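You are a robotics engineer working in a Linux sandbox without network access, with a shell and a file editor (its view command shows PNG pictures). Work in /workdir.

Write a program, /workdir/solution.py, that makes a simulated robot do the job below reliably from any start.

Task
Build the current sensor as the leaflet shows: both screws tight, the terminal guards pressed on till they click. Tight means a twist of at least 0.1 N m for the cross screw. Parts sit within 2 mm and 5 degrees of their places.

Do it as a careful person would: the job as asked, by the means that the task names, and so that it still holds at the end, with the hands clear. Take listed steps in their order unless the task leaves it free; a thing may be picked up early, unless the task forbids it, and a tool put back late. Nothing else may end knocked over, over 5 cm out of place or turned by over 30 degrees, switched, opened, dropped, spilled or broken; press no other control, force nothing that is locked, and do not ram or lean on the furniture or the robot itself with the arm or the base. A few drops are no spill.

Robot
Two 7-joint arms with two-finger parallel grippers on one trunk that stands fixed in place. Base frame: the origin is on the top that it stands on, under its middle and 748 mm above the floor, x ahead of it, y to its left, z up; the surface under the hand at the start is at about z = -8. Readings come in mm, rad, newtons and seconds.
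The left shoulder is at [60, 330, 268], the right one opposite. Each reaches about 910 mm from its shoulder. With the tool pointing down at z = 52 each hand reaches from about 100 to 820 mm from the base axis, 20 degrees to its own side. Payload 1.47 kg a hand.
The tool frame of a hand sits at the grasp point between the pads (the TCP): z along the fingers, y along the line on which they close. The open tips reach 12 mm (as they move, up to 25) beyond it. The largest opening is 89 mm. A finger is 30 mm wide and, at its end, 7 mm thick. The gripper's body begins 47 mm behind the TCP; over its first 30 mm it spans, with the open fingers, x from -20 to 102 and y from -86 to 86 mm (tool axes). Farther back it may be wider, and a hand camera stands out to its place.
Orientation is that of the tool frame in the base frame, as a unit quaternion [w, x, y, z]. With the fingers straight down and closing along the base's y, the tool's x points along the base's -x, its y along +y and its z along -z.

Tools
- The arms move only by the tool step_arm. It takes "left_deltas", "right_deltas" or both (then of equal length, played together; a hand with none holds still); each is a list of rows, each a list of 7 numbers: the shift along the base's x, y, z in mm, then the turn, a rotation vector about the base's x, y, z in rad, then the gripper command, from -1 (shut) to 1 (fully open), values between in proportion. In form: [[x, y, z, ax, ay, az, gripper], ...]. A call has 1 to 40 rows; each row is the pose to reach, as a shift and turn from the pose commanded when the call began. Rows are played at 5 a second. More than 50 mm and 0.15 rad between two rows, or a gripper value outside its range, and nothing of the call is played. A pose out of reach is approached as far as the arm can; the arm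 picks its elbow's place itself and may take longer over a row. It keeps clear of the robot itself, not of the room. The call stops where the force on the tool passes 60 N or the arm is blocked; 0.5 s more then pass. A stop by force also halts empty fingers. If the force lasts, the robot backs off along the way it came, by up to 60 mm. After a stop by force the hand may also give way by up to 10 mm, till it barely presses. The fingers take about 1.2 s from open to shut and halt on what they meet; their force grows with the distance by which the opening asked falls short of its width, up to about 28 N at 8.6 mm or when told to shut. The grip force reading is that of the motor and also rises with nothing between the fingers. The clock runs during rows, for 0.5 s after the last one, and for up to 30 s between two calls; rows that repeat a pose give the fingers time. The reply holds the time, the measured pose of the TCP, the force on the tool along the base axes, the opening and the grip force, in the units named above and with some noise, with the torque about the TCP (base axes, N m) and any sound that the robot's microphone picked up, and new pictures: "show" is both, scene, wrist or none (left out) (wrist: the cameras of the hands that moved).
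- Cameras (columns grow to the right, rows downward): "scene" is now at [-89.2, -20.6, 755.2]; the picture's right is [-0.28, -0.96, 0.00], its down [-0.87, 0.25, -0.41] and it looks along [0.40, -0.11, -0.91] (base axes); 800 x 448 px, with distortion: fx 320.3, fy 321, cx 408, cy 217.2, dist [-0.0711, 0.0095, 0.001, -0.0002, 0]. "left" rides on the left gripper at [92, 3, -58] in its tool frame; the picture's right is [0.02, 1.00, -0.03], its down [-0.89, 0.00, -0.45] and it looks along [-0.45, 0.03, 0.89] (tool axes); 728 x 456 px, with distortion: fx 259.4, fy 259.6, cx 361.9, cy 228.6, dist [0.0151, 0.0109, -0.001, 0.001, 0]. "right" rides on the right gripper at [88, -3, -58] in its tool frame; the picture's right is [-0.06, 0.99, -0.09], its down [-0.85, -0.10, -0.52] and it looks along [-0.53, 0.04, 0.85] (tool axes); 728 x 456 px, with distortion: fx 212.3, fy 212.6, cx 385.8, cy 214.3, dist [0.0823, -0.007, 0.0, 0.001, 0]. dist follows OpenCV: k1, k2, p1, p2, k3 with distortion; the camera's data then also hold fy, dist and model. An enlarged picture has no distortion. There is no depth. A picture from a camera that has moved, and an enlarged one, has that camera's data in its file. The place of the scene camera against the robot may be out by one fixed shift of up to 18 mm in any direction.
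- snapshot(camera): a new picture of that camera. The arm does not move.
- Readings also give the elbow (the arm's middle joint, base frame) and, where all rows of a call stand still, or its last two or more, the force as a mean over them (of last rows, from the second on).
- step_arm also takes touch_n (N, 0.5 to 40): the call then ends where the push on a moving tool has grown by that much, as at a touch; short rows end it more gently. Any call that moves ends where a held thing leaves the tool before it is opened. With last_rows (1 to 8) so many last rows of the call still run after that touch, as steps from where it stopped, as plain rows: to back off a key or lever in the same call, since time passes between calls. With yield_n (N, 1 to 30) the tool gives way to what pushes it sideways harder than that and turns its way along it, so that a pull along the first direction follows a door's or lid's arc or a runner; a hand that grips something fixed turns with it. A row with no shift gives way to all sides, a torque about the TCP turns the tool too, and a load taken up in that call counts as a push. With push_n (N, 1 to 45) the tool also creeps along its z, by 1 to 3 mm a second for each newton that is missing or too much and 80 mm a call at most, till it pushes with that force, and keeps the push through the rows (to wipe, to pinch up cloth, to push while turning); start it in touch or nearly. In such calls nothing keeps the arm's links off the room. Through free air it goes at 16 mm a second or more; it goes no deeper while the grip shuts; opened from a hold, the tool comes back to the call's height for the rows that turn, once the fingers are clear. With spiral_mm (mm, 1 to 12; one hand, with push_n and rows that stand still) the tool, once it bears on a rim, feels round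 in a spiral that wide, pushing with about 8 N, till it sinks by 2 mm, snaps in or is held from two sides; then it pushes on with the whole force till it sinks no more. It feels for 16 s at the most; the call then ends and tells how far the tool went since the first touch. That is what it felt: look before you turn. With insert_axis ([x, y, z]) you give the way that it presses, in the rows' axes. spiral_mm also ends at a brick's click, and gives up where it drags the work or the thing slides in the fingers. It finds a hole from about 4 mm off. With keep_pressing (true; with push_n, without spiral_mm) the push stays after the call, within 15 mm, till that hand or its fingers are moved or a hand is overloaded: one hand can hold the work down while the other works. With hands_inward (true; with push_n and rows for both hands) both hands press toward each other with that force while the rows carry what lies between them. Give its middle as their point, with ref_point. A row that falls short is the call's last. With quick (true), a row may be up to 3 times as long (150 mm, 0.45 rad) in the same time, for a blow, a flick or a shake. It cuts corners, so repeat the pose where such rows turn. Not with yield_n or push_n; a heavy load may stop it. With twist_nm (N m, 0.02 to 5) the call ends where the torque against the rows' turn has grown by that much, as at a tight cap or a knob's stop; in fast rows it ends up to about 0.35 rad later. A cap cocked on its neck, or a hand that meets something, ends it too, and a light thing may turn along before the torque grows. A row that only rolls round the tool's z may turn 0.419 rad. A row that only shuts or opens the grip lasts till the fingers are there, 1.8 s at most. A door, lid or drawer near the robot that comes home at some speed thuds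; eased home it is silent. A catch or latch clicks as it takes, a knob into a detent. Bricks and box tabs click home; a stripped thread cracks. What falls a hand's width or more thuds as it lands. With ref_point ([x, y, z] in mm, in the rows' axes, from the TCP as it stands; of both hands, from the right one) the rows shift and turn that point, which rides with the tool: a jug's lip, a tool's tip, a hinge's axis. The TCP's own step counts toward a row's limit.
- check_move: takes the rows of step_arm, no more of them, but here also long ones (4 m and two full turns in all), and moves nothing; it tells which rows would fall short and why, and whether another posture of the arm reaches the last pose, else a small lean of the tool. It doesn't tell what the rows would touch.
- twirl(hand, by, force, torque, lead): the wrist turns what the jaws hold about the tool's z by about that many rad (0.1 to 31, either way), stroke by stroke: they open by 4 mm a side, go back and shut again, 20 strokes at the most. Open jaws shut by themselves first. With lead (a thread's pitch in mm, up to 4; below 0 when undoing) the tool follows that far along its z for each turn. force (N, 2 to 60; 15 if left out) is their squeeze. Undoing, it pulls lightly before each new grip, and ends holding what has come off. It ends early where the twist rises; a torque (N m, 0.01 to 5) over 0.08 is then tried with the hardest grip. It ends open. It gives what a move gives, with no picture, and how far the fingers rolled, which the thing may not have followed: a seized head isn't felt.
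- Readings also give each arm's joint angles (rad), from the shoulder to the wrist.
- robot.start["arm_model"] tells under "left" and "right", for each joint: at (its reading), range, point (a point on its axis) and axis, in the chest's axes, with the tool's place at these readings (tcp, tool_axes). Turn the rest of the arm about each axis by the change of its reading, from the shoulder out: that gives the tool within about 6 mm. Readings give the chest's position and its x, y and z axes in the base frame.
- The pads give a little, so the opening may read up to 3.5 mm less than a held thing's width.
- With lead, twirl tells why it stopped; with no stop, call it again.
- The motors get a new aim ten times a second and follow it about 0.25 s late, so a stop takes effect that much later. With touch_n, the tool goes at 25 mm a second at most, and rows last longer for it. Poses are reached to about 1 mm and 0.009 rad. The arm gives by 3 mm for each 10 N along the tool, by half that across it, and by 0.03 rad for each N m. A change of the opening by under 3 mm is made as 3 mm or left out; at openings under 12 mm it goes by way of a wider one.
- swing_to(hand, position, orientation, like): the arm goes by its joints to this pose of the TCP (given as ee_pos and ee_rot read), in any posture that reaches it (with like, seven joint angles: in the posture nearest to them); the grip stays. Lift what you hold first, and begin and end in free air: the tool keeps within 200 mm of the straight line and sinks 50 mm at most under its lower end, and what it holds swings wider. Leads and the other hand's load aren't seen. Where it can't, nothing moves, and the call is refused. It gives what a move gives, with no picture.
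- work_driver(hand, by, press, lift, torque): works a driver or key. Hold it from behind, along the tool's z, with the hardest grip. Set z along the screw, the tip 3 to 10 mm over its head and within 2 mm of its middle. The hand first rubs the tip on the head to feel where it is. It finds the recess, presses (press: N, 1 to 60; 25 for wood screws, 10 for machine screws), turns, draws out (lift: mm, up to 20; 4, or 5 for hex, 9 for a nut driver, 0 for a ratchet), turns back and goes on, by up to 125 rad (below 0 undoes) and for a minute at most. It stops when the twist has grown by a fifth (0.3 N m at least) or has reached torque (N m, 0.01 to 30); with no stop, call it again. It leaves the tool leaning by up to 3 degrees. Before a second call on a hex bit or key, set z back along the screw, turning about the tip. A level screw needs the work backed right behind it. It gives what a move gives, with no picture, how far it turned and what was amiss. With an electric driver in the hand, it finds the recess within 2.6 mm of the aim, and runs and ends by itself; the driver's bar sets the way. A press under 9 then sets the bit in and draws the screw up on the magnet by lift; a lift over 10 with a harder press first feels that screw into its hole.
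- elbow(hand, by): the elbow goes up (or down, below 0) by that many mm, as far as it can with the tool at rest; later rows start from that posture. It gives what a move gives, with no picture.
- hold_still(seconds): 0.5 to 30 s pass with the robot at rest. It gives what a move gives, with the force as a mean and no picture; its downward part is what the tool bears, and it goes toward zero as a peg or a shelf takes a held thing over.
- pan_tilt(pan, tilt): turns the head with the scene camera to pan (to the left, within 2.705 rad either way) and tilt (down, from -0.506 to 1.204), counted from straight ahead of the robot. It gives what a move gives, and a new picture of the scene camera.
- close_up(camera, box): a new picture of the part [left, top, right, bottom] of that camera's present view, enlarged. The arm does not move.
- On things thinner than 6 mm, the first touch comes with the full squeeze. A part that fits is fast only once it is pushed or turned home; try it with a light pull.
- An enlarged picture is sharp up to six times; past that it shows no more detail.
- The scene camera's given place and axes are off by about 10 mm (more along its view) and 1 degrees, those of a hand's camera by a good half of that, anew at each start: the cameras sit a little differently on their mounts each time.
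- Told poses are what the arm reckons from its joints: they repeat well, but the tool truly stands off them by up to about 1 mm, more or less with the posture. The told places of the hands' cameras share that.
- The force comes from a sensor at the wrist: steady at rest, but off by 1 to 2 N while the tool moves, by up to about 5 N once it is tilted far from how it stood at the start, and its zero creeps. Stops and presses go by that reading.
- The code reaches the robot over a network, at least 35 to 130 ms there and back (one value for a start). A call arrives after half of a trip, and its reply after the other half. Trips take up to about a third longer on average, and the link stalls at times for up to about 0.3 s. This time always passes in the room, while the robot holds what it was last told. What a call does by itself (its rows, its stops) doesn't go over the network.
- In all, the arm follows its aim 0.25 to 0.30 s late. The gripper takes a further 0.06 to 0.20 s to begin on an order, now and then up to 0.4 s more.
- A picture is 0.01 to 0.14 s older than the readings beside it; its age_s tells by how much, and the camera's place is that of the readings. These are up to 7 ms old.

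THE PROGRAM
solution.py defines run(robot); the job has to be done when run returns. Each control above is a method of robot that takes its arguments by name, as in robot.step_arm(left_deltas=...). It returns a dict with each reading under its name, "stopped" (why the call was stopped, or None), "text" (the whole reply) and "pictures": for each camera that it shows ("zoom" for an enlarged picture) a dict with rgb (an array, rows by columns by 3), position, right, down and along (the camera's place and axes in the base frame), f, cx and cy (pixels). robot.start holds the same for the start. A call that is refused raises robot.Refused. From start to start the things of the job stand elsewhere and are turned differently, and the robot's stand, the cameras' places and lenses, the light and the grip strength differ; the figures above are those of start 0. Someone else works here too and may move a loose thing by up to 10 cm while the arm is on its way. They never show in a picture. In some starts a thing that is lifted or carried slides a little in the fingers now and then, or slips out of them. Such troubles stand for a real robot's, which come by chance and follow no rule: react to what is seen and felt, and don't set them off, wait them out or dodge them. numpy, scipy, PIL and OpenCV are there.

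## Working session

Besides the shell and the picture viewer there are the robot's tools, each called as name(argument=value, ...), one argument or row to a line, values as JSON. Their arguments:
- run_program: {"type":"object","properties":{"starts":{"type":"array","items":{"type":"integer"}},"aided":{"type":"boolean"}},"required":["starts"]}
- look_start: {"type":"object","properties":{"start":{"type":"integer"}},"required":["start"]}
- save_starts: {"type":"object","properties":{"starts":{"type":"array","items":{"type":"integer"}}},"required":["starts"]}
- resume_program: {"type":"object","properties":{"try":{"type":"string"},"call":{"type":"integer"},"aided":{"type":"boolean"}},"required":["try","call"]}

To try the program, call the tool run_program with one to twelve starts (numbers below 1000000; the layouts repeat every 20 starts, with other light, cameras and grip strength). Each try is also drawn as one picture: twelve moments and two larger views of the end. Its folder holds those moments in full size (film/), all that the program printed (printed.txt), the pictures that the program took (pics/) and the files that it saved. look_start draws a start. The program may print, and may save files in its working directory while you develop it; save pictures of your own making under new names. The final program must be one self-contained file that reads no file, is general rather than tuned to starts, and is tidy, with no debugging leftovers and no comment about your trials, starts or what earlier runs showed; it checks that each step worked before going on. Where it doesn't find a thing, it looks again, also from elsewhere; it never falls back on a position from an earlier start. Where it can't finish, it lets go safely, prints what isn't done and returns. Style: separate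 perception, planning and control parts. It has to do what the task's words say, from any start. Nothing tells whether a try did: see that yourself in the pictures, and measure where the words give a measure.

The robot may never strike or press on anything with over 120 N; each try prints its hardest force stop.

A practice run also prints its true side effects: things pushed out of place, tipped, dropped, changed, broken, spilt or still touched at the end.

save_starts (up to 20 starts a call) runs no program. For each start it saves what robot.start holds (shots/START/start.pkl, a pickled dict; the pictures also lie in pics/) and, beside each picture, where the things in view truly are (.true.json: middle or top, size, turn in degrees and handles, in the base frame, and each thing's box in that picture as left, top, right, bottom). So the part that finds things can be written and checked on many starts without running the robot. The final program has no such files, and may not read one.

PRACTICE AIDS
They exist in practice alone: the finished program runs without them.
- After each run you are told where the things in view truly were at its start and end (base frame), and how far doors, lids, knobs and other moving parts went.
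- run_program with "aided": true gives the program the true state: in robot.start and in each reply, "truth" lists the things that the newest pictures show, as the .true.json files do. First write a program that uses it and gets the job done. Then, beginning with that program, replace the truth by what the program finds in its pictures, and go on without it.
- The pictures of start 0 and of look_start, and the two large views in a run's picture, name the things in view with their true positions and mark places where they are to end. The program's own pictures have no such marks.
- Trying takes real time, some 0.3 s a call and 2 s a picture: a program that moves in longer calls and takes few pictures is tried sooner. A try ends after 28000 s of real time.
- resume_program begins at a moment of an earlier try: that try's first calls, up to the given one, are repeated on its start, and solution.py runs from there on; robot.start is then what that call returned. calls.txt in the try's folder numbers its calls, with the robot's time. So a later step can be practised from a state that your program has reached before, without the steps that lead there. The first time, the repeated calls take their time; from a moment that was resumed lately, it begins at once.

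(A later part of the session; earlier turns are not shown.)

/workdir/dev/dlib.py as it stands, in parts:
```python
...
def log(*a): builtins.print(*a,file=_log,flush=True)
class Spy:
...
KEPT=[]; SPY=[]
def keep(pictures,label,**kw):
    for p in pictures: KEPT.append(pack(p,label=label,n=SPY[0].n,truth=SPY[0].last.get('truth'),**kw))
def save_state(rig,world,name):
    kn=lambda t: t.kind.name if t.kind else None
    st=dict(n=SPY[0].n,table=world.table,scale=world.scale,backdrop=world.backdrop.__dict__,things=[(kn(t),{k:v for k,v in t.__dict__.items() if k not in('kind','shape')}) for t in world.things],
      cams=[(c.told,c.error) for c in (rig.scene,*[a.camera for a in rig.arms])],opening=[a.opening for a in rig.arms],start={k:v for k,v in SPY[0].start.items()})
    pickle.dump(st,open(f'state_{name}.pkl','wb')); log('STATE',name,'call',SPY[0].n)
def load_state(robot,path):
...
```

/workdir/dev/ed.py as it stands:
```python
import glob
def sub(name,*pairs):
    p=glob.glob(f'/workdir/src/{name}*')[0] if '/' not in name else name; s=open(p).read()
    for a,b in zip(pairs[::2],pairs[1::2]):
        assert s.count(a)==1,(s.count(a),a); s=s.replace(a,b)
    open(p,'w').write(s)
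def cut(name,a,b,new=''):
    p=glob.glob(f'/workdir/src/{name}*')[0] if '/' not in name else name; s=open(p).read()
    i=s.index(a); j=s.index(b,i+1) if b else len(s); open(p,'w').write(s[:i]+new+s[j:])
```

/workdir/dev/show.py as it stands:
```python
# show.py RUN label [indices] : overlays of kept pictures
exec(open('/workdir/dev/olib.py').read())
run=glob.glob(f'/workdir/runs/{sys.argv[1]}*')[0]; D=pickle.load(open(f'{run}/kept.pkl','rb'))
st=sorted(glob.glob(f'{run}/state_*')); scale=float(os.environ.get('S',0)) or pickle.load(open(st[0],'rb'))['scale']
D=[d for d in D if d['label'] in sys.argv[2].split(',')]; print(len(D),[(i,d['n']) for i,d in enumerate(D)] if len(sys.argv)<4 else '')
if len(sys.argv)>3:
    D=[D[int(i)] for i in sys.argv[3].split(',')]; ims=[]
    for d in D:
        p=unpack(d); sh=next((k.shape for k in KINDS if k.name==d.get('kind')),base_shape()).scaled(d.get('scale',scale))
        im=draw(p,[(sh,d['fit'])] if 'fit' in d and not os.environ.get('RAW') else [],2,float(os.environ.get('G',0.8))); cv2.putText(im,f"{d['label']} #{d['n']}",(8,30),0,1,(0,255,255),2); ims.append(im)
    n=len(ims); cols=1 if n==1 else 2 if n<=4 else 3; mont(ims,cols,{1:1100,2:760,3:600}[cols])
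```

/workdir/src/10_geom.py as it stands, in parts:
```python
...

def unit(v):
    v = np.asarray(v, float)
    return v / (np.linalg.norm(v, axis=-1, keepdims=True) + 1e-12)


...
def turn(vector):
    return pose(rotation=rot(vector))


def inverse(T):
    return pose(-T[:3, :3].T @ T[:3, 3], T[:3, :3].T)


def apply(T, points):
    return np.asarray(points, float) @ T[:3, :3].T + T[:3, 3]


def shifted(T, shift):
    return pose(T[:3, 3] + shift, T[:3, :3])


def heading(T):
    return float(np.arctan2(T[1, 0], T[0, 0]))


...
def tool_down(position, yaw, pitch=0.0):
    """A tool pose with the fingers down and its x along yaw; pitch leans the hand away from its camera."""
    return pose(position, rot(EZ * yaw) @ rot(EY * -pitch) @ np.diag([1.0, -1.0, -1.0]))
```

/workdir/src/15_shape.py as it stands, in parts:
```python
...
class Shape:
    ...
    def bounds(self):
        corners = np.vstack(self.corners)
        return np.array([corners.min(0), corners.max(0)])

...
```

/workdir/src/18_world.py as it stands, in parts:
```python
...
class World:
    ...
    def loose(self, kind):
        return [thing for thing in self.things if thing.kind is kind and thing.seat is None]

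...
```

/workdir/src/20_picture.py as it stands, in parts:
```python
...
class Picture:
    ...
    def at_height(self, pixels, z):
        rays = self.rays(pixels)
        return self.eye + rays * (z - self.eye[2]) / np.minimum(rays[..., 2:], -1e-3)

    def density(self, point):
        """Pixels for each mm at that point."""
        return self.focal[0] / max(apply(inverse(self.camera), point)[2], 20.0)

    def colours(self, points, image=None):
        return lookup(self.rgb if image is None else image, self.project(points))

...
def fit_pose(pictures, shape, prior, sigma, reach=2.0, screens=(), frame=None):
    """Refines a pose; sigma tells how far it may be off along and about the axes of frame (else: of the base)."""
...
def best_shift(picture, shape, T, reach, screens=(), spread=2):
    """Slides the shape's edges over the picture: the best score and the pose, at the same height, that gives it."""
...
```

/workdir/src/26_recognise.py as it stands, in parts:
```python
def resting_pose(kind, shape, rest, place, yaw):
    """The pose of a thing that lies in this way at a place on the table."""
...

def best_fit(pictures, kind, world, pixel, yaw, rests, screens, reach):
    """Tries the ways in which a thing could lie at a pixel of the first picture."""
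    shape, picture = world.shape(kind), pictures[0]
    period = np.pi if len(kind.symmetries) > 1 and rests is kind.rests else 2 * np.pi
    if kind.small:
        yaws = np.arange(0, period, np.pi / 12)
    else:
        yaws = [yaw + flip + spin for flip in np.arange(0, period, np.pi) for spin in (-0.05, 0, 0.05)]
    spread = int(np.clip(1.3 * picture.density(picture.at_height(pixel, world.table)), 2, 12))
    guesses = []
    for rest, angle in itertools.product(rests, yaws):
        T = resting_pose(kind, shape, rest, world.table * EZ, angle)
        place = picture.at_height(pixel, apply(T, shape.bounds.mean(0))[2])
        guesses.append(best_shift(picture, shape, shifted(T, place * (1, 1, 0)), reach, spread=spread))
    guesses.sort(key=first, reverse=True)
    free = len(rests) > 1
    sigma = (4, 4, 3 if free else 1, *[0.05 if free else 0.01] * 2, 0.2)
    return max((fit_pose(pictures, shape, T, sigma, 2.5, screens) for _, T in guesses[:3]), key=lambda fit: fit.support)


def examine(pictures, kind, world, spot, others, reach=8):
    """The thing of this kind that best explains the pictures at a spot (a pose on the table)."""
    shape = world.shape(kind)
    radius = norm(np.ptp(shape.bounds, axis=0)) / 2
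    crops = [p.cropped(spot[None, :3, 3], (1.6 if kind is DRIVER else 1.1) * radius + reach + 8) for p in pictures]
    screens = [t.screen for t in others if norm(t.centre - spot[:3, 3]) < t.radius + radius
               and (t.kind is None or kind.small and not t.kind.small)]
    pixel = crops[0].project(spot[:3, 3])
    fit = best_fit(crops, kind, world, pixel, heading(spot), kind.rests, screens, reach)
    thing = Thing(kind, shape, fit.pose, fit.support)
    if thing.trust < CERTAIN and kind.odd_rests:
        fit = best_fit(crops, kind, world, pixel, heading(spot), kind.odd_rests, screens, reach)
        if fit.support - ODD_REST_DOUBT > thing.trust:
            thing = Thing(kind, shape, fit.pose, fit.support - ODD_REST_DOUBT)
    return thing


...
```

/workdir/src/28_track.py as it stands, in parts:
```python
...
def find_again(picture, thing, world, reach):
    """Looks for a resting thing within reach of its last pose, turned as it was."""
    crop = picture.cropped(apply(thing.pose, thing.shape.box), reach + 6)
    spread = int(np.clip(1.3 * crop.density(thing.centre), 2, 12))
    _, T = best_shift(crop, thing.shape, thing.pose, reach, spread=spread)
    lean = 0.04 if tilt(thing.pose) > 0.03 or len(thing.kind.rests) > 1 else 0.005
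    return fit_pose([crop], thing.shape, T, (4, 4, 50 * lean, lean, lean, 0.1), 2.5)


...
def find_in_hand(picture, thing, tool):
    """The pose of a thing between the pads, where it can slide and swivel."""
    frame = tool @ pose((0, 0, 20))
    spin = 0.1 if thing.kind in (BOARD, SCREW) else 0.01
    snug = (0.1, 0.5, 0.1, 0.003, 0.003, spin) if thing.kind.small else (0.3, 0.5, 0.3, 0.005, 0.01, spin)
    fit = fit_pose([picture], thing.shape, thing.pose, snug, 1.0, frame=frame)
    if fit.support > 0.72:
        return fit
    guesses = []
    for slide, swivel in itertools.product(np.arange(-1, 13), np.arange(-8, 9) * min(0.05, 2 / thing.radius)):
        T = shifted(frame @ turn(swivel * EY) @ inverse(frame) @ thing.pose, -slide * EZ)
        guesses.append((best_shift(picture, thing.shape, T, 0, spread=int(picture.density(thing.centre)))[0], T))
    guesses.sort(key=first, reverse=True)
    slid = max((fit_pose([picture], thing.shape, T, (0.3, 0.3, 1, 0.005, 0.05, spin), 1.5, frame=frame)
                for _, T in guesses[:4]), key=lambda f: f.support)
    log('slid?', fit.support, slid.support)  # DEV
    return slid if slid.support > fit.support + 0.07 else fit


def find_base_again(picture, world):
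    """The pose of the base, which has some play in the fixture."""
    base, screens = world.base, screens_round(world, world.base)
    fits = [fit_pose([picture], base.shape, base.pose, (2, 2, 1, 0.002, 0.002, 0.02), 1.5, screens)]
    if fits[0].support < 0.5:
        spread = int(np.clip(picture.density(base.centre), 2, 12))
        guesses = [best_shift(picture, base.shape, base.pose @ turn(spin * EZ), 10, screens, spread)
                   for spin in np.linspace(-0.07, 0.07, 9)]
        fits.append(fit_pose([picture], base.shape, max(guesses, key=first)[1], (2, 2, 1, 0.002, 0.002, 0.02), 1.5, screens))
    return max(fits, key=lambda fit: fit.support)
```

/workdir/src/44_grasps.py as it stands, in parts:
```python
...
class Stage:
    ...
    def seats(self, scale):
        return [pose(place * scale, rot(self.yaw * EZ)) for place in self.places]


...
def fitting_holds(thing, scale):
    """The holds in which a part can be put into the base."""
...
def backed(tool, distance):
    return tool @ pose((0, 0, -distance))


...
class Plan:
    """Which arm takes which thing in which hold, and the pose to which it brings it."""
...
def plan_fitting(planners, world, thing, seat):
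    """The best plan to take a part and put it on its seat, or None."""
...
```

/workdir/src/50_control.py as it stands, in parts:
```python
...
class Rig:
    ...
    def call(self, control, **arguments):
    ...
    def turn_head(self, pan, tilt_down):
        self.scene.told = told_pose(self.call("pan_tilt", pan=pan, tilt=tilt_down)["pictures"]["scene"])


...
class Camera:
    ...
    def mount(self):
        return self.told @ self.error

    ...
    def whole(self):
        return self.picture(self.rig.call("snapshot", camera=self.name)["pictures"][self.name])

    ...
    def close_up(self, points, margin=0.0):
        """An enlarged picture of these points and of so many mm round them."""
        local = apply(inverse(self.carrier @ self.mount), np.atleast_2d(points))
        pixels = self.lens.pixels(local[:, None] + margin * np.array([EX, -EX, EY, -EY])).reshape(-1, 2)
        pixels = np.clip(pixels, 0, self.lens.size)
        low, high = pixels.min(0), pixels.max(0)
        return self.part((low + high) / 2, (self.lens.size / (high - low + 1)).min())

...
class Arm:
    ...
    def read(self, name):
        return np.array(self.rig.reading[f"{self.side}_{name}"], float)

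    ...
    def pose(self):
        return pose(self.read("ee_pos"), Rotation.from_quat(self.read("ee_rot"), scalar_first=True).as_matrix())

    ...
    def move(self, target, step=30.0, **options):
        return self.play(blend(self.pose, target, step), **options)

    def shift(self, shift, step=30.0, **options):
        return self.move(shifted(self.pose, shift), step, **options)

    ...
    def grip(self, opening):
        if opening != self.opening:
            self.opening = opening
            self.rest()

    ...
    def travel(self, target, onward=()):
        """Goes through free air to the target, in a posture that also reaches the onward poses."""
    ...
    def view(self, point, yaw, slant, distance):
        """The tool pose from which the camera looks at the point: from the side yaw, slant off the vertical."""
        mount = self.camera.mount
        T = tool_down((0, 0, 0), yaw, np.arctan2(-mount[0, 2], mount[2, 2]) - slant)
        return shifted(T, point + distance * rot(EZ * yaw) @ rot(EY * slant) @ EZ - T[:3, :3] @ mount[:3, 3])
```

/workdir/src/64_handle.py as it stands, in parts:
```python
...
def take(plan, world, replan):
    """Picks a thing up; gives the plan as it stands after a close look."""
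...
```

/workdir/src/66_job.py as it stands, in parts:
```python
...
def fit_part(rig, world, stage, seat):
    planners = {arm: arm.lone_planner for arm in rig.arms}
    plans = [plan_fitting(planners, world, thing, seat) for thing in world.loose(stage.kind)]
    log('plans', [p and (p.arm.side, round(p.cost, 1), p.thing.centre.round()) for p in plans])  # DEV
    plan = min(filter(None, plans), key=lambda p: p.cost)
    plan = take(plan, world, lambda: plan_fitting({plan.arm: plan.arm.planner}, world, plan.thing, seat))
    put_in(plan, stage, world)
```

```bash
cd /workdir && grep  '^  #' runs/011*/log.txt | tail -9 | sed 's/  */ /g; s/array//g'| cut -c1-250; grep '^settle\|^neigh' runs/011*/log.txt | tail -2; python3 dev/show.py 011 look 2,3
```

```text
 #106 close_up camera=right box=[312 186 438 265]
 #107 t115.6 step_arm right_deltas=1x[ 0. 0. 25. 0. 0. 0. -0.56] -> [316.1, 65.8, 138.0] F[-0.2, 0.1, -0.2] M[-0.01, -0.03, -0.01] g20.0 
 #108 t117.9 swing_to hand=right position=[ 310. -410. 320.] like=[ 0.91 -1.13 -0.65 2.35 -0.6 1.79 0.46] -> [310.1, -410.0, 319.4] F[-0.3, 0.0, 0.0] M[0.01, -0.05, -0.01] g20.0 [ 0.85 -1.09 -0.64 2.35 -0.56 1.75 0.41] 
 #109 t119.7 step_arm left_deltas=2x[ 0. 0. 0. 0. 0. 0. -0.44] -> [309.5, 410.1, 319.5] F[0.4, 0.1, 0.5] M[-0.01, 0.07, -0.02] g25.2 
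 #110 check_move left_deltas=22x[ 120. 11. -285. -0. -0. 2.48 -0.44] every row is in reach
 #111 t124.5 step_arm left_deltas=20x[ 120. 10. -216. -0. -0. 2.48 -0.44] -> [430.2, 420.3, 103.3] F[0.2, 0.1, 0.0] M[-0.03, 0.03, 0.0] g25.2 
 #112 t125.2 step_arm left_deltas=1x[ 0. 0. 0. 0. 0. 0. -0.44] -> [430.0, 420.2, 103.4] F[-0.1, 0.1, 0.0] M[-0.03, 0.0, 0.0] g25.2 
 #113 close_up camera=left box=[198 69 554 292]
 #114 close_up camera=left box=[287 125 464 236]
neighbour bar rack 0.6529835826622085 [-1.52 -2.98  0.41]
settle [(0.9, array([428.49, 419.34,  23.18]), array([179.64, 142.  ])), (0.86, array([428.76, 419.13,  22.54]), array([180.  , 142.04]))]
4 
```

View /workdir/pics/m.png

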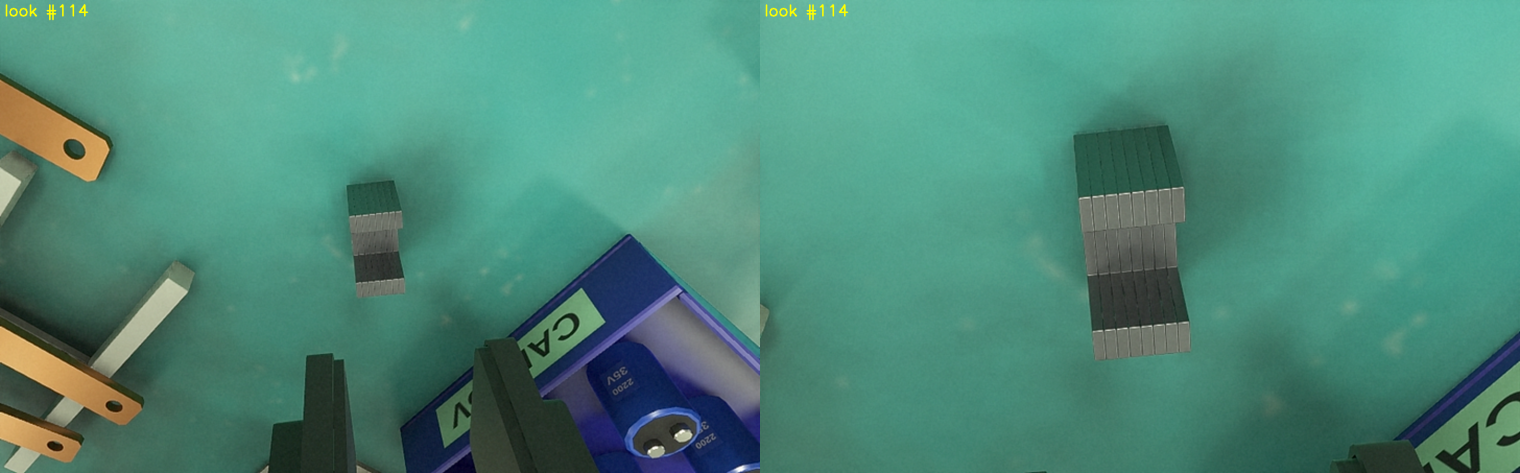

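```bash
cd /workdir/dev && cat > e1.py <<'E'
from ed import *
cut('26','def best_fit','def examine','''def swivelled(picture, shape, T, angle, reach, blur):
    """The best match of a shape that may be turned by up to this angle about the vertical and shifted by reach."""
    middle = pose(apply(T, shape.bounds.mean(0)))
    return max((best_shift(picture, shape, middle @ turn(spin * EZ) @ inverse(middle) @ T, reach,
                           spread=picture.spread(T[:3, 3], blur)) for spin in np.linspace(-angle, angle, 5)), key=first)


def best_fit(pictures, kind, world, pixel, yaw, rests, screens, reach):
    """Tries the ways in which a thing could lie at a pixel of the first picture."""
    shape, picture = world.shape(kind), pictures[0]
    period = np.pi if len(kind.symmetries) > 1 and rests is kind.rests else 2 * np.pi
    stride = np.pi / 12 if kind.small else 0.05
    if kind.small:
        yaws = yaw + np.arange(0, period, stride)
    else:
        yaws = [yaw + flip + spin for flip in np.arange(0, period, np.pi) for spin in (-stride, 0, stride)]
    spread = picture.spread(picture.at_height(pixel, world.table), 1.3)
    guesses = []
    for rest, angle in itertools.product(rests, yaws):
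        T = resting_pose(kind, shape, rest, world.table * EZ, angle)
        place = picture.at_height(pixel, apply(T, shape.bounds.mean(0))[2])
        guesses.append(best_shift(picture, shape, shifted(T, place * (1, 1, 0)), reach, spread=spread))
    guesses = [swivelled(picture, shape, T, 0.4 * stride, 2, 0.5) for _, T in best_of(guesses, 5)]
    free = len(rests) > 1
    sigma = (4, 4, 3 if free else 1, *[0.05 if free else 0.01] * 2, 0.2)
    return max((fit_pose(pictures, shape, T, sigma, 1.5 if kind.small else 2.5, screens) for _, T in best_of(guesses, 3)),
               key=lambda fit: fit.support)


''')
sub('10','def unit(v)','''def best_of(scored, count):
    return sorted(scored, key=first, reverse=True)[:count]


def unit(v)''')
sub('20','''    def colours(''','''    def spread(self, point, length):
        """A length at that point in pixels, rounded to one of a few steps."""
        return min((2, 3, 4, 6, 9, 13), key=lambda n: abs(n - length * self.density(point)))

    def colours(''')
sub('28','''    spread = int(np.clip(1.3 * crop.density(thing.centre), 2, 12))
    _, T = best_shift(crop, thing.shape, thing.pose, reach, spread=spread)
''','''    _, T = best_shift(crop, thing.shape, thing.pose, reach, spread=crop.spread(thing.centre, 1.3))
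    _, T = swivelled(crop, thing.shape, T, 1.5 / thing.radius, 2, 0.5)
''','(4, 4, 50 * lean, lean, lean, 0.1), 2.5)','(4, 4, 50 * lean, lean, lean, 0.1), 1.5 if thing.kind.small else 2.5)','spread=int(picture.density(thing.centre))','spread=picture.spread(thing.centre, 1)',
'''    guesses.sort(key=first, reverse=True)
''','','guesses[:4]','best_of(guesses, 4)','int(np.clip(picture.density(base.centre), 2, 12))','picture.spread(base.centre, 1)')
E
python3 e1.py; cat > lg.sh <<'E'
#!/bin/bash
# lg.sh RUN [extra exclude] : compact log
grep -v '^  #' /workdir/runs/$1*/log.txt | grep -v "^neigh\|^settle\|^check\|^plans\|^   [a-z]\|^fingers\|^calib${2:+\|$2}" | sed 's/  */ /g; s/array//g; s/np.float64//g; s/\[ /[/g'| cut -c1-${W:-150}
E
chmod +x lg.sh
```

```text
(no output)
```

run_program(
  starts=[109],
  aided=true,
)

```text
start 109: the program ran to its end; ended at 351 s after 345 calls; force stops 0; side effects: none; picture: runs/012_start109/film.png
truly, at the start (base frame, mm): steel core middle [298.0, 234.0, 10.0], turned -73.0 degrees; copper bar middle [309.0, 366.0, 1.0], turned -79.0 degrees; sensing block middle [198.0, 369.0, 6.0], turned 144.0 degrees; steel core middle [428.0, 419.0, 10.0], turned 142.0 degrees; copper bar middle [370.0, 304.0, 13.0], turned -88.0 degrees; sensing block middle [88.0, 122.0, 6.0], turned -179.0 degrees; steel core middle [213.0, -17.0, 10.0], turned 46.0 degrees; copper bar middle [366.0, 263.0, 13.0], turned -79.0 degrees; sensing block middle [9.0, 190.0, 6.0], turned -94.0 degrees; long circuit board middle [209.0, -265.0, 8.0], turned -165.0 degrees; sensor hood middle [469.0, -199.0, 10.0], turned 6.0 degrees; terminal guard middle [172.0, -151.0, 6.0], turned -165.0 degrees; terminal guard middle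 [141.0, -64.0, 6.0], turned 111.0 degrees; leaflet middle [605.0, 130.0, 136.0], turned -82.0 degrees; cross screwdriver middle [447.0, 68.0, 13.0], turned -58.0 degrees; current sensor base middle [316.0, 65.0, 25.0], turned -86.0 degrees
truly, at the end (base frame, mm): steel core middle [320.0, 23.0, 24.0], turned -86.0 degrees; copper bar middle [317.0, 65.0, 21.0], turned -86.0 degrees; sensing block middle [198.0, 369.0, 6.0], turned 144.0 degrees; steel core middle [314.0, 106.0, 24.0], turned -87.0 degrees; copper bar middle [320.0, 24.0, 21.0], turned 94.0 degrees; sensing block middle [317.0, 64.0, 30.0], turned 94.0 degrees; steel core middle [317.0, 65.0, 24.0], turned 94.0 degrees; copper bar middle [314.0, 106.0, 21.0], turned -86.0 degrees; sensing block middle [9.0, 190.0, 6.0], turned -94.0 degrees; long circuit board middle [209.0, -265.0, 8.0], turned -165.0 degrees; sensor hood middle [469.0, -199.0, 10.0], turned 6.0 degrees; cross screw middle [221.0, 173.0, 3.0], turned 99.0 degrees; terminal guard middle [172.0, -151.0, 6.0], turned -165.0 degrees; cross screw middle [183.0, 103.0, 3.0], turned -121.0 degrees; terminal guard middle [141.0, -64.0, 6.0], turned 111.0 degrees; capacitor middle [539.0, 447.0, 22.0], turned -83.0 degrees
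FAILED
real 302.54134249687195 cpu 36.394220009
```

```bash
cd /workdir && dev/lg.sh 012 '^base\|^at grasp\|crept False'
```

```text
survey 
STATE 0 call 70
===== core 71
look core 0.9419479277960402 0.9312209956574968 [0.33 -0.32 0.04]
held 0.87 [-0.2 -0.08 -0.26] [-0.17 -1.83 0.38] at [-0.47 -0.08 35.2 ] doubt [0.07 0.11 0.06]
held 0.96 [0.14 0.49 0.18] [-0.09 -2.11 2.12] at [-0.33 0.41 35.39] doubt [0.07 0.11 0.06]
held 0.92 [-0.04 -0.35 -0.07] [0.11 -0.66 -1.57] at [-0.37 0.05 35.31] doubt [0.07 0.11 0.06]
seated 0.86 (([0.35, 0.11, 0.56]), ([-0., -0., 0.]))
===== core 98
look core 0.9519458057217285 0.9349962192431068 [-1.04 -1.02 0.34]
held 0.9 [-0.07 1.19 0.01] [1.33 -2.3 -14.68] at [0.4 1.19 35.22] doubt [0.07 0.03 0.07]
held 0.91 [-0.11 -0.49 -0.07] [-0.37 -2.06 -3.04] at [0.29 0.7 35.14] doubt [0.07 0.04 0.07]
held 0.86 [-0.01 -0.44 0.02] [-0.86 -1.96 9.45] at [0.29 0.26 35.16] doubt [0.07 0.11 0.07]
crept True (([-0.37, 0.45, -0.19]), ([-0., -0., 0.]))
seated 0.91 (([-0.11, 0.5 , 0.24]), ([0.01, -0. , -0.01]))
===== core 129
look core 0.9370647799236964 0.9480908326506676 [-0.34 -0.85 -0.21]
held 0.95 [-0.15 0.3 -0.15] [-0.49 -1.54 4.22] at [-0.19 0.3 36.39] doubt [0.07 0.11 0.06]
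held 0.93 [-0.08 -0.28 -0.09] [-0.05 -0.78 0.77] at [-0.27 0.02 36.3 ] doubt [0.07 0.11 0.06]
held 0.93 [-0.02 0.13 -0. ] [-0.15 -1.27 1.15] at [-0.29 0.15 36.3 ] doubt [0.07 0.11 0.06]
crept True (([-0.38, -0.09, -0.42]), ([-0., 0., 0.]))
seated 0.88 (([0.38, 0.11, 0.57]), ([-0., -0., 0.]))
STATE 1 call 182
===== bar 156
look bar 0.9861151568842259 0.9808250515520576 [-0.42 -1.48 -0.5 ]
held 0.98 [0.06 0.25 -0.13] [-0.41 -1.85 1.19] at [33.41 0.25 25.64] doubt [0.04 0.07 0.11]
held 0.94 [-0.14 0.1 -0.29] [-0.43 -1.29 0.12] at [33.28 0.35 25.34] doubt [0.04 0.07 0.12]
held 0.94 [0.19 0.33 0.27] [-0.33 2.31 -0.33] at [33.47 0.68 25.61] doubt [0.04 0.07 0.11]
crept True (([0.37, -0.5 , -2.16]), ([0.01, -0. , 0. ]))
seated 0.96 (([-0.55, 0.03, 0.04]), ([-0.01, -0. , -0. ]))
===== bar 191
look bar 0.9828042123104892 0.9830036527938675 [-1.21 1.25 2.13]
held 0.97 [0.01 -0.19 -0.17] [-0.05 -0.4 -0.32] at [49.8 -0.19 23.39] doubt [0.06 0.07 0.13]
held 0.96 [0.13 0.09 -0.01] [-0.22 0.42 0.25] at [49.93 -0.1 23.38] doubt [0.06 0.07 0.13]
held 0.94 [-0.08 0.01 -0.07] [-0.29 -0.02 -0.37] at [49.85 -0.09 23.31] doubt [0.07 0.07 0.14]
crept True (([0.13, 0.05, -1.28]), ([-0., 0., -0.]))
seated 0.96 (([-0.24, 0.03, 0.14]), ([-0., -0., 0.]))
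===== bar 222
look bar 0.9816147610398499 0.9831000189333987 [-0.16 -0.88 0.59]
held 0.94 [0.24 0.08 -0.24] [-0.46 -3.98 3.5 ] at [33.26 0.08 25.85] doubt [0.04 0.08 0.11]
held 0.94 [0.39 -0.25 0.17] [0.05 3.6 -0.75] at [33.66 -0.17 26.02] doubt [0.04 0.08 0.11]
held 0.93 [0.07 0.14 0.09] [-0.38 0.55 -0.59] at [33.73 -0.03 26.12] doubt [0.04 0.08 0.11]
crept True (([-0.38, -0.23, -0.5 ]), ([-0., 0., -0.]))
seated 0.97 (([-0.25, 0.46, 0.12]), ([0.01, 0. , 0. ]))
STATE 2 call 296
===== sensing block 265
look sensing block 0.9099203046250035 0.9114648853820208 [1.29 -0.77 0.64]
held 0.84 [0.09 0.2 0.07] [1.14 3.1 6.59] at [-0.18 0.2 28.46] doubt [0.07 0.02 0.06]
held 0.84 [0.32 -0.21 0.3 ] [2.77 2.46 -6.75] at [0.14 -0.01 28.76] doubt [0.07 0.02 0.06]
held 0.81 [-0.09 0.22 -0.09] [0.34 1.11 4.33] at [0.06 0.21 28.67] doubt [0.07 0.02 0.06]
crept True (([-0.84, -0.23, -0.27]), ([0., -0., 0.]))
seated 0.92 (([0.43, -0.29, 0.57]), ([0.01, 0. , 0. ]))
===== sensing block 292
Traceback (most recent call last):
 File "solution.py", line 8, in run
 log('=====',stage.kind.name,round(time.time()-robot.t0)); fit_part(rig,world,stage,seat)
 ~~~~~~~~^^^^^^^^^^^^^^^^^^^^^^
 File "/workdir/src/66_job.py", line 33, in fit_part
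 plan = take(plan, world, lambda: plan_fitting({plan.arm: plan.arm.planner}, world, plan.thing, seat))
 File "/workdir/src/64_handle.py", line 40, in take
 arm.travel(backed(plan.tool, min(standoff(world, plan.tool, plan.opening), 50 + thing.radius)), [plan.tool])
 ~~~~~~~~~~^^^^^^^^^^^^^^^^^^^^^^^^^^^^^^^^^^^^^^^^^^^^^^^^^^^^^^^^^^^^^^^^^^^^^^^^^^^^^^^^^^^^^^^^^^^^^^^^^^
 File "/workdir/src/50_control.py", line 202, in travel
 raise Unreachable(f"the {self.side} arm finds no way to {target[:3, 3].round()}")
<run_path>.Unreachable: the right arm finds no way to [7. 192. 94.]
```

```bash
cd /workdir && grep  '^  #\|^plans' runs/012*/log.txt | tail -13 | sed 's/  */ /g; s/array//g'| cut -c1-330; cat > solution.py <<'E'
exec(open('/workdir/dev/dlib.py').read())
def run(robot):
    robot=Spy(robot); SPY.append(robot); rig,world=load_state(robot,'/workdir/runs/012_start109/state_2.pkl')
    try:
        for i,stage in list(enumerate(STAGES))[3:5]:
            for seat in stage.seats(world.scale):
                log('=====',stage.kind.name,round(time.time()-robot.t0)); fit_part(rig,world,stage,seat)
            save_state(rig,world,str(i+1))
    except Exception: log(traceback.format_exc()); print('FAILED')
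    pickle.dump(KEPT,open('kept.pkl','wb')); print('real',time.time()-robot.t0,'cpu',time.process_time())
E
```

```text
 #333 t336.0 step_arm right_deltas=2x[ 0. 0. 0. 0. 0. 0. -0.32] -> [317.1, 64.7, 106.1] F[-0.6, 0.2, 0.0] M[-0.01, -0.1, -0.01] g30.0 
 #334 check_move right_deltas=26x[-308. 127. -79. -0.04 0.01 2.99 -0.32] right hand would fall short: row 22, 23, 24, 25, 26 (row 22: the arm would meet the other arm; short by 6.0 mm and 0.052 rad; no clear posture reaches the last pose from here; it does with the tool tu
 #335 check_move right_deltas=27x[-308. 127. -79. -0.04 0.01 2.99 -0.32] right hand would fall short: row 24, 25, 26, 27 (row 24: the arm would meet the other arm; short by 9.0 mm and 0.017 rad; no clear posture reaches the last pose from here; it does with the tool turned
 #336 t337.6 step_arm right_deltas=2x[ 0. 0. 50. 0. 0. 0. -0.32] -> [317.0, 64.5, 156.2] F[-0.6, 0.0, 0.1] M[0.01, -0.09, -0.01] g30.0 
 #337 t340.1 swing_to hand=right position=[ 507.08 -218.52 350.22] like=[ 0.71 -0.34 -0.21 2.18 -0.69 1.08 -1.42] -> [507.2, -218.2, 350.4] F[-0.6, 0.1, -0.1] M[0.0, -0.09, 0.0] g30.0 [ 0.67 -0.33 -0.17 2.17 -0.68 1.07 -1.43] 
 #338 t342.5 swing_to hand=right position=[ 7.39 191.63 268.53] like=[ 1.11 0.2 0.63 1.72 -0.15 1.27 -2.85] -> [5.8, 192.6, 268.3] F[-0.7, 0.2, 0.2] M[0.0, -0.11, -0.01] g30.0 [ 1.1 0.2 0.64 1.72 -0.15 1.26 -2.85] 
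 #339 check_move right_deltas=7x[ 3. -1. -242. -0. -0. -0. -0.32] right hand would fall short: row 2, 3, 4, 5, 6, 7 (row 2: the arm would meet the other arm; short by 35.0 mm and 0.0 rad; no clear posture reaches the last pose from here; it does with the tool turned
 #340 t344.6 step_arm right_deltas=7x[ 0. 0. 175. 0. 0. 0. -0.32] -> [8.2, 192.4, 442.1] F[-0.6, 0.0, 0.0] M[0.02, -0.1, -0.01] g30.0 
 #341 t347.0 swing_to hand=right position=[ 7.4 191.63 268.52] like=[ 0.86 0.26 0.93 1.72 -0.24 1.28 -2.78] -> [7.3, 192.4, 268.4] F[-0.5, 0.3, 0.1] M[-0.02, -0.08, -0.01] g30.0 [ 0.85 0.26 0.93 1.72 -0.24 1.28 -2.78] 
 #342 check_move right_deltas=7x[ 2. -1. -242. -0. -0. -0. -0.32] right hand would fall short: row 2, 3, 4, 5, 6, 7 (row 2: the arm would meet the other arm; short by 34.0 mm and 0.0 rad; no clear posture reaches the last pose from here; it does with the tool turned
 #343 t349.1 step_arm right_deltas=7x[ 0. 0. 175. 0. 0. 0. -0.32] -> [7.3, 191.7, 442.6] F[-0.5, 0.0, 0.0] M[0.03, -0.09, -0.01] g30.0 
 #344 t350.7 swing_to hand=right position=[ 7.39 191.63 268.53] like=[ 1.28 0.18 0.44 1.72 -0.1 1.26 -2.88] -> [7.8, 191.6, 268.8] F[-0.8, 0.3, 0.2] M[-0.02, -0.11, -0.01] g30.0 [ 1.24 0.18 0.48 1.72 -0.11 1.26 -2.88] 
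 #345 check_move right_deltas=7x[ 1. -0. -242. -0. 0. -0. -0.32] right hand would fall short: row 2, 3, 4, 5, 6, 7 (row 2: the arm would meet the other arm; short by 34.0 mm and 0.0 rad; no clear posture reaches the last pose from here; it does with the tool turned
```

resume_program(
  try="012_start109",
  call=296,
)

```text
start 109: the program ran to its end; ended at 373 s after 77 calls; force stops 0; side effects: none; picture: runs/013_start109/film.png
truly, at the start (base frame, mm): steel core middle [298.0, 234.0, 10.0], turned -73.0 degrees; copper bar middle [309.0, 366.0, 1.0], turned -79.0 degrees; sensing block middle [198.0, 369.0, 6.0], turned 144.0 degrees; steel core middle [428.0, 419.0, 10.0], turned 142.0 degrees; copper bar middle [370.0, 304.0, 13.0], turned -88.0 degrees; sensing block middle [88.0, 122.0, 6.0], turned -179.0 degrees; steel core middle [213.0, -17.0, 10.0], turned 46.0 degrees; copper bar middle [366.0, 263.0, 13.0], turned -79.0 degrees; sensing block middle [9.0, 190.0, 6.0], turned -94.0 degrees; long circuit board middle [209.0, -265.0, 8.0], turned -165.0 degrees; sensor hood middle [469.0, -199.0, 10.0], turned 6.0 degrees; terminal guard middle [172.0, -151.0, 6.0], turned -165.0 degrees; terminal guard middle [141.0, -64.0, 6.0], turned 111.0 degrees; leaflet middle [605.0, 130.0, 136.0], turned -82.0 degrees; cross screwdriver middle [447.0, 68.0, 13.0], turned -58.0 degrees; current sensor base middle [316.0, 65.0, 25.0], turned -86.0 degrees
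truly, at the end (base frame, mm): steel core middle [320.0, 24.0, 24.0], turned -86.0 degrees; copper bar middle [317.0, 65.0, 21.0], turned -86.0 degrees; sensing block middle [198.0, 369.0, 6.0], turned 144.0 degrees; steel core middle [315.0, 107.0, 24.0], turned -87.0 degrees; copper bar middle [320.0, 24.0, 21.0], turned 94.0 degrees; sensing block middle [88.0, 122.0, 6.0], turned -179.0 degrees; copper bar middle [315.0, 107.0, 21.0], turned -86.0 degrees; sensing block middle [9.0, 190.0, 6.0], turned -94.0 degrees; long circuit board middle [317.0, 65.0, 46.0], turned -86.0 degrees; sensor hood middle [317.0, 66.0, 35.0], turned -86.0 degrees; terminal guard middle [172.0, -151.0, 6.0], turned -165.0 degrees; cross screw middle [183.0, 103.0, 3.0], turned -121.0 degrees; terminal guard middle [141.0, -64.0, 6.0], turned 111.0 degrees; current sensor base middle [317.0, 65.0, 25.0], turned -86.0 degrees; cross screwdriver middle [447.0, 68.0, 13.0], turned -58.0 degrees; leaflet middle [605.0, 130.0, 136.0], turned -82.0 degrees
real 54.20800256729126 cpu 3.224285437
```

```bash
cd /workdir && dev/lg.sh 013; tail -3 runs/013*/calls.txt; python3 dev/show.py 013 held,seated 1,2,3,5,6,7
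```

```text
===== board 1
look board 0.713392899153504 0.7550349373812691 [4.58 -2.47 -8.95]
at grasp (([-0.08, -0.4 , 0.04]), ([-0., 0., -0.]))
held 0.84 [0.03 0.38 -0.13] [-0.79 -1.28 2.84] at [7.88 0.38 30.77] doubt [0.06 0.06 0.06]
held 0.78 [0.38 -0.11 0.31] [-0.07 4.42 0.15] at [8.26 0.28 31.08] doubt [0.06 0.06 0.07]
base 0.66 [-0.12 -0.53 0.08] [0.84 2.6 0.73]
crept False (([0.45, -0.31, -12.63]), ([-0.01, 0. , 0. ]))
held 0.81 [0.2 0.08 0.02] [-0.22 0.32 -0.51] at [8.46 0.36 31.09] doubt [0.06 0.06 0.07]
base 0.65 [0.08 -0.02 -0.1 ] [0.82 1.73 0.27]
crept False (([-0.06, 0.14, -0.01]), ([-0., 0., 0.]))
base 0.72 [-0.26 0.14 -0.2 ] [0.72 -1.75 -0.63]
seated 0.79 (([0.02, -0.06, 0.39]), ([0., -0., -0.]))
STATE 4 call 335
===== hood 25
look hood 0.9775282102699994 0.9925823266519823 [-1.08 1.33 -0.41]
at grasp (([0.33, 0.08, -0.32]), ([-0., 0., 0.]))
held 0.93 [-0.03 0.29 -0.26] [-0.32 0.37 -1.02] at [0.06 0.29 33.47] doubt [0.04 0.04 0.06]
held 0.92 [-0.52 -0.57 -0.17] [0.07 -1.21 0.85] at [-0.46 -0.28 33.31] doubt [0.04 0.04 0.06]
base 0.69 [0.06 0.33 -0.28] [-2.56 -0.19 0.27]
crept False (([-0.25, 0.03, -24.26]), ([-0., -0., -0.]))
held 0.91 [0.43 0.26 0.25] [0.35 1.03 -0.5 ] at [-0.03 -0.03 33.56] doubt [0.04 0.04 0.06]
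base 0.69 [-0.06 -0.18 0.59] [-0.11 -0.31 -6.77]
crept True (([-0.47, -0.54, -2.82]), ([-0., -0., -0.]))
base 0.8 [0.45 0.73 0.02] [0.83 -0.24 5.1 ]
seated 0.89 (([0.1 , 0.08, 2.9 ]), ([0.01, 0. , -0.01]))
STATE 5 call 373
371 372.5 s step_arm
372 372.6 s close_up
373 372.7 s close_up
8 
```

View /workdir/pics/m.png

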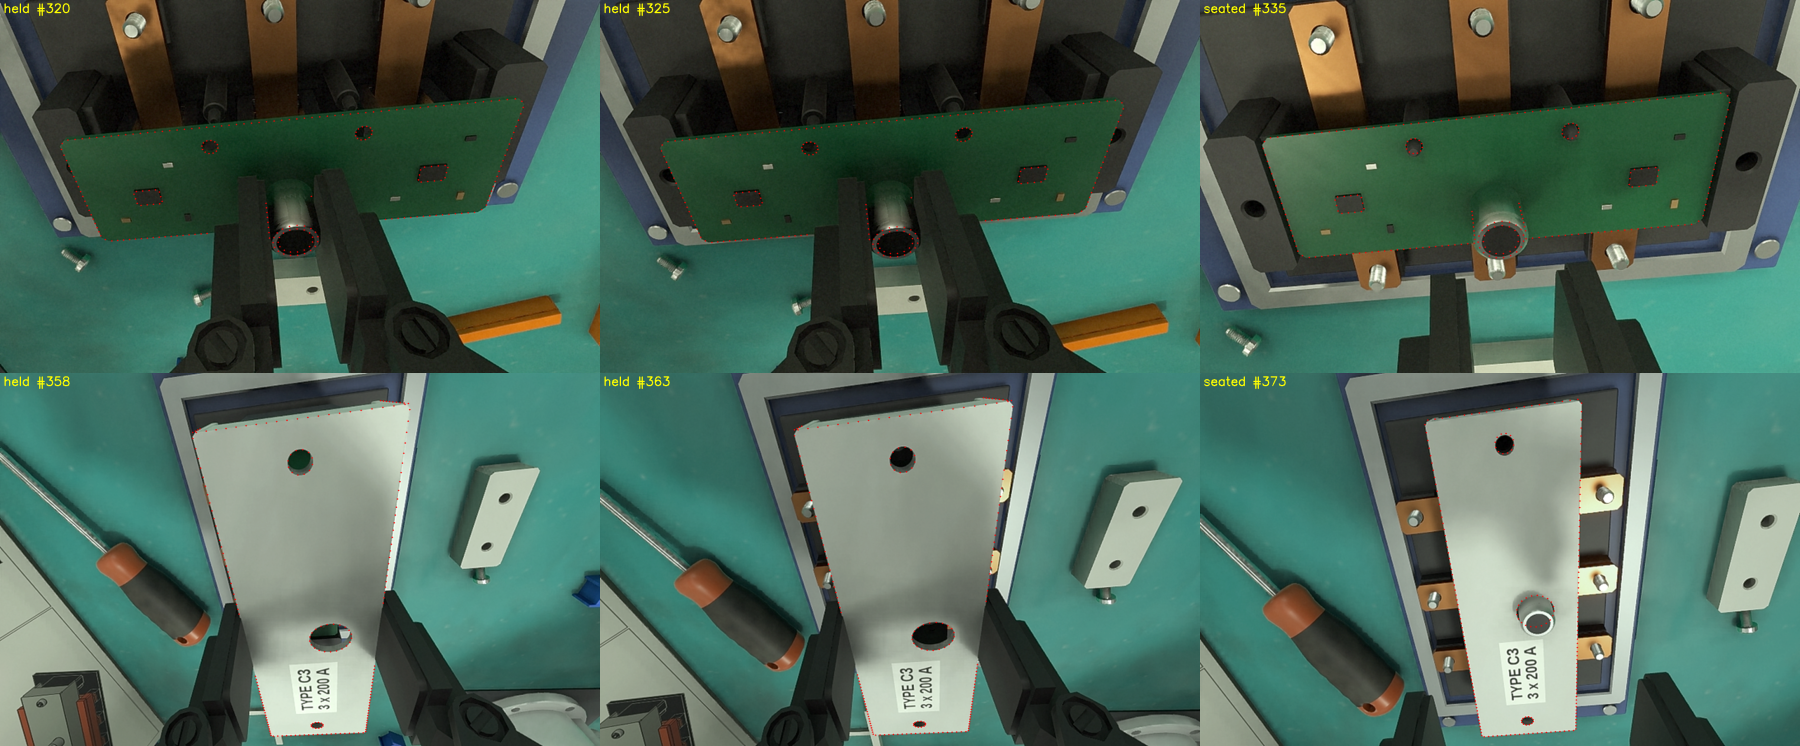

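```bash
cd /workdir && cat > solution.py <<'E'
exec(open('/workdir/dev/dlib.py').read())
def run(robot):
    robot=Spy(robot); SPY.append(robot); rig,world=load_state(robot,'/workdir/runs/013_start109/state_5.pkl')
    L,R=rig.arms
    try:
        P=apply(world.base.pose,(80,0,25)); h=heading(world.base.pose)
        for yaw,sl in ((h,1.15),):
            R.travel(R.view(P,yaw,0.75,150)); T=tool_down(apply(world.base.pose,(110,0,42)),h,-0.45); R.travel(T); R.rest(1)
            keep([R.camera.close_up(P,45)],'x')
        stage=STAGES[6]; seat=stage.seats(world.scale)[0]
        th=world.loose(GUARD)[1]
        plan=plan_fitting({R:R.planner},world,th,seat) or Plan(R,th,fitting_holds(th,1)[0],23,None,0)
        log('plan',plan.goal)
        plan=take(plan,world,lambda:plan)
        T=tool_down((400,-60,300),-np.pi/2,1.57)@turn(EZ*0); 
        T=pose((400,-50,300),np.column_stack([EZ,EX,EY]))
        R.travel(T); L.travel(tool_down((400,130,250),-np.pi/2,0.6)); L.rest(1)
        keep([L.camera.whole()],'x')
        L.travel(tool_down((400,60,240),np.pi/2,0.6)); L.rest(1)
        keep([L.camera.whole(),L.camera.close_up(apply(R.pose@R.load_pose,th.shape.box),5)],'x')
    except Exception: log(traceback.format_exc()); print('FAILED')
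    pickle.dump(KEPT,open('kept.pkl','wb'))
E
```

```text
(no output)
```

resume_program(
  try="013_start109",
  call=373,
)

```text
start 109: the program ran to its end; ended at 405 s after 32 calls; force stops 0; side effects: cs guard0 is still touched; picture: runs/014_start109/film.png
truly, at the start (base frame, mm): steel core middle [298.0, 234.0, 10.0], turned -73.0 degrees; copper bar middle [309.0, 366.0, 1.0], turned -79.0 degrees; sensing block middle [198.0, 369.0, 6.0], turned 144.0 degrees; steel core middle [428.0, 419.0, 10.0], turned 142.0 degrees; copper bar middle [370.0, 304.0, 13.0], turned -88.0 degrees; sensing block middle [88.0, 122.0, 6.0], turned -179.0 degrees; steel core middle [213.0, -17.0, 10.0], turned 46.0 degrees; copper bar middle [366.0, 263.0, 13.0], turned -79.0 degrees; sensing block middle [9.0, 190.0, 6.0], turned -94.0 degrees; long circuit board middle [209.0, -265.0, 8.0], turned -165.0 degrees; sensor hood middle [469.0, -199.0, 10.0], turned 6.0 degrees; terminal guard middle [172.0, -151.0, 6.0], turned -165.0 degrees; terminal guard middle [141.0, -64.0, 6.0], turned 111.0 degrees; leaflet middle [605.0, 130.0, 136.0], turned -82.0 degrees; cross screwdriver middle [447.0, 68.0, 13.0], turned -58.0 degrees; current sensor base middle [316.0, 65.0, 25.0], turned -86.0 degrees
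truly, at the end (base frame, mm): copper bar middle [317.0, 65.0, 21.0], turned -86.0 degrees; sensing block middle [198.0, 369.0, 6.0], turned 144.0 degrees; copper bar middle [320.0, 24.0, 21.0], turned 94.0 degrees; sensing block middle [88.0, 122.0, 6.0], turned -179.0 degrees; copper bar middle [315.0, 107.0, 21.0], turned -86.0 degrees; sensing block middle [9.0, 190.0, 6.0], turned -94.0 degrees; long circuit board middle [317.0, 65.0, 46.0], turned -86.0 degrees; sensor hood middle [317.0, 66.0, 35.0], turned -86.0 degrees; cross screw middle [221.0, 173.0, 3.0], turned 99.0 degrees; terminal guard middle [400.0, -26.0, 299.0], turned -117.0 degrees; cross screw middle [183.0, 103.0, 3.0], turned -121.0 degrees; terminal guard middle [141.0, -64.0, 6.0], turned 111.0 degrees; cross screwdriver middle [447.0, 68.0, 13.0], turned -58.0 degrees; current sensor base middle [317.0, 65.0, 25.0], turned -86.0 degrees; leaflet middle [605.0, 130.0, 136.0], turned -82.0 degrees; capacitor middle [544.0, 406.0, 22.0], turned -80.0 degrees
FAILED
```

```bash
cd /workdir && dev/lg.sh 014; S=0.98 python3 dev/show.py 014 x 0,-1
```

```text
plan None
look terminal guard 0.7544969787453042 0.8541109331685194 [-0.38 0.03 -0.91]
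at grasp (([-0.46, -0.22, 0.28]), ([-0., 0., 0.]))
held 0.84 [-0.22 -0.24 -0.33] [-0.23 -8.79 6.92] at [-0.82 -0.24 31.21] doubt [0.13 0.04 0.18]
Traceback (most recent call last):
 File "solution.py", line 19, in run
 L.travel(tool_down((400,60,240),np.pi/2,0.6)); L.rest(1)
 ~~~~~~~~^^^^^^^^^^^^^^^^^^^^^^^^^^^^^^^^^^^^^
 File "/workdir/src/50_control.py", line 202, in travel
 raise Unreachable(f"the {self.side} arm finds no way to {target[:3, 3].round()}")
<run_path>.Unreachable: the left arm finds no way to [400. 60. 240.]

2 
```

View /workdir/pics/m.png

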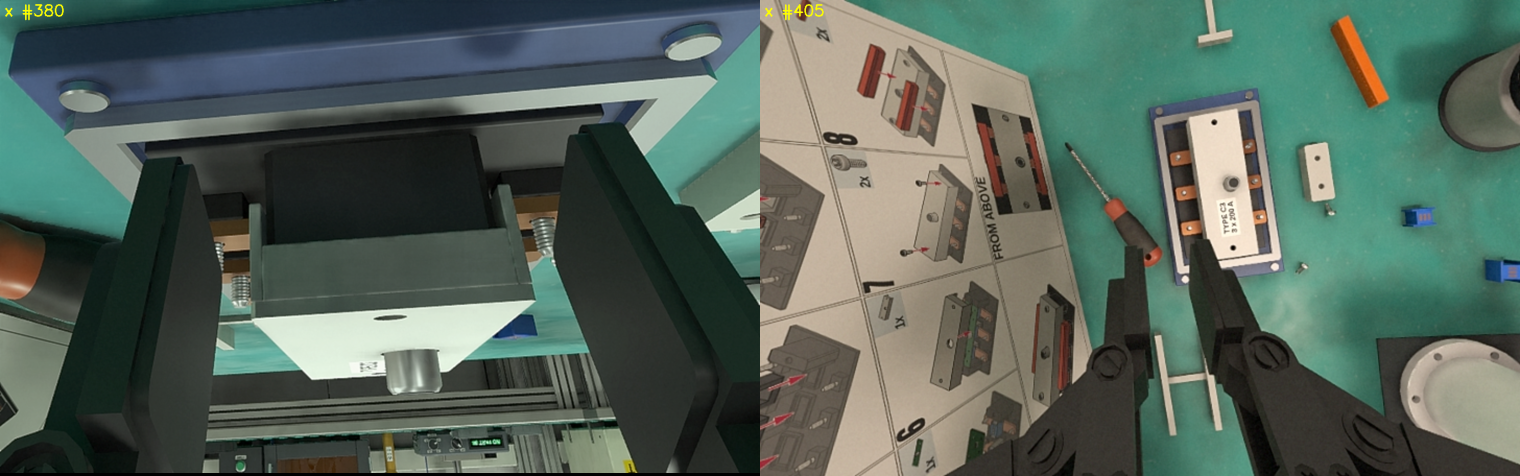

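```bash
cd /workdir && cat > solution.py <<'E'
exec(open('/workdir/dev/dlib.py').read())
def run(robot):
    robot=Spy(robot); SPY.append(robot); rig,world=load_state(robot,'/workdir/runs/013_start109/state_5.pkl')
    L,R=rig.arms
    try:
        rig.turn_head(0,0.8)
        for arm,th in ((R,world.loose(GUARD)[1]),(L,[t for t in world.things if t.kind is HOOD][0])):
            hold=fitting_holds(th,1)[0]; plan=Plan(arm,th,hold,hold.width+10,None,0)
            if arm is R: take(plan,world,lambda:plan)
            else:
                th.pose=shifted(th.pose,2.8*EZ); arm.grip(plan.opening); arm.travel(backed(plan.tool,40),[plan.tool]); arm.move(plan.tool,touch_n=5); arm.grip(0); arm.load,arm.load_pose=th,inverse(arm.pose)@th.pose
            arm.shift(250*EZ); s=arm._planner.side
            P=np.array([230,130*s,480.]); z=unit(rig.scene.mount[:3,3]-P); x=unit(np.cross(z,EZ)); 
            for k in (1,-1):
                T=pose(P,np.column_stack([k*x,np.cross(z,k*x),z]))
                try: rig.call('swing_to',hand=arm.side,position=P.tolist(),orientation=Rotation.from_matrix(T[:3,:3]).as_quat(scalar_first=True).tolist()); break
                except Unreachable: pass
            for a in (0,0.3):
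                arm.move(T@turn(a*(EY+EX*0.5))); arm.rest(1)
                keep([rig.scene.close_up(apply(arm.pose@arm.load_pose,th.shape.box),12)],'x',fit=arm.pose@arm.load_pose,kind=th.kind.name)
            if arm is R: arm.shift((100,-200,0))
    except Exception: log(traceback.format_exc()); print('FAILED')
    pickle.dump(KEPT,open('kept.pkl','wb'))
E
```

```text
(no output)
```

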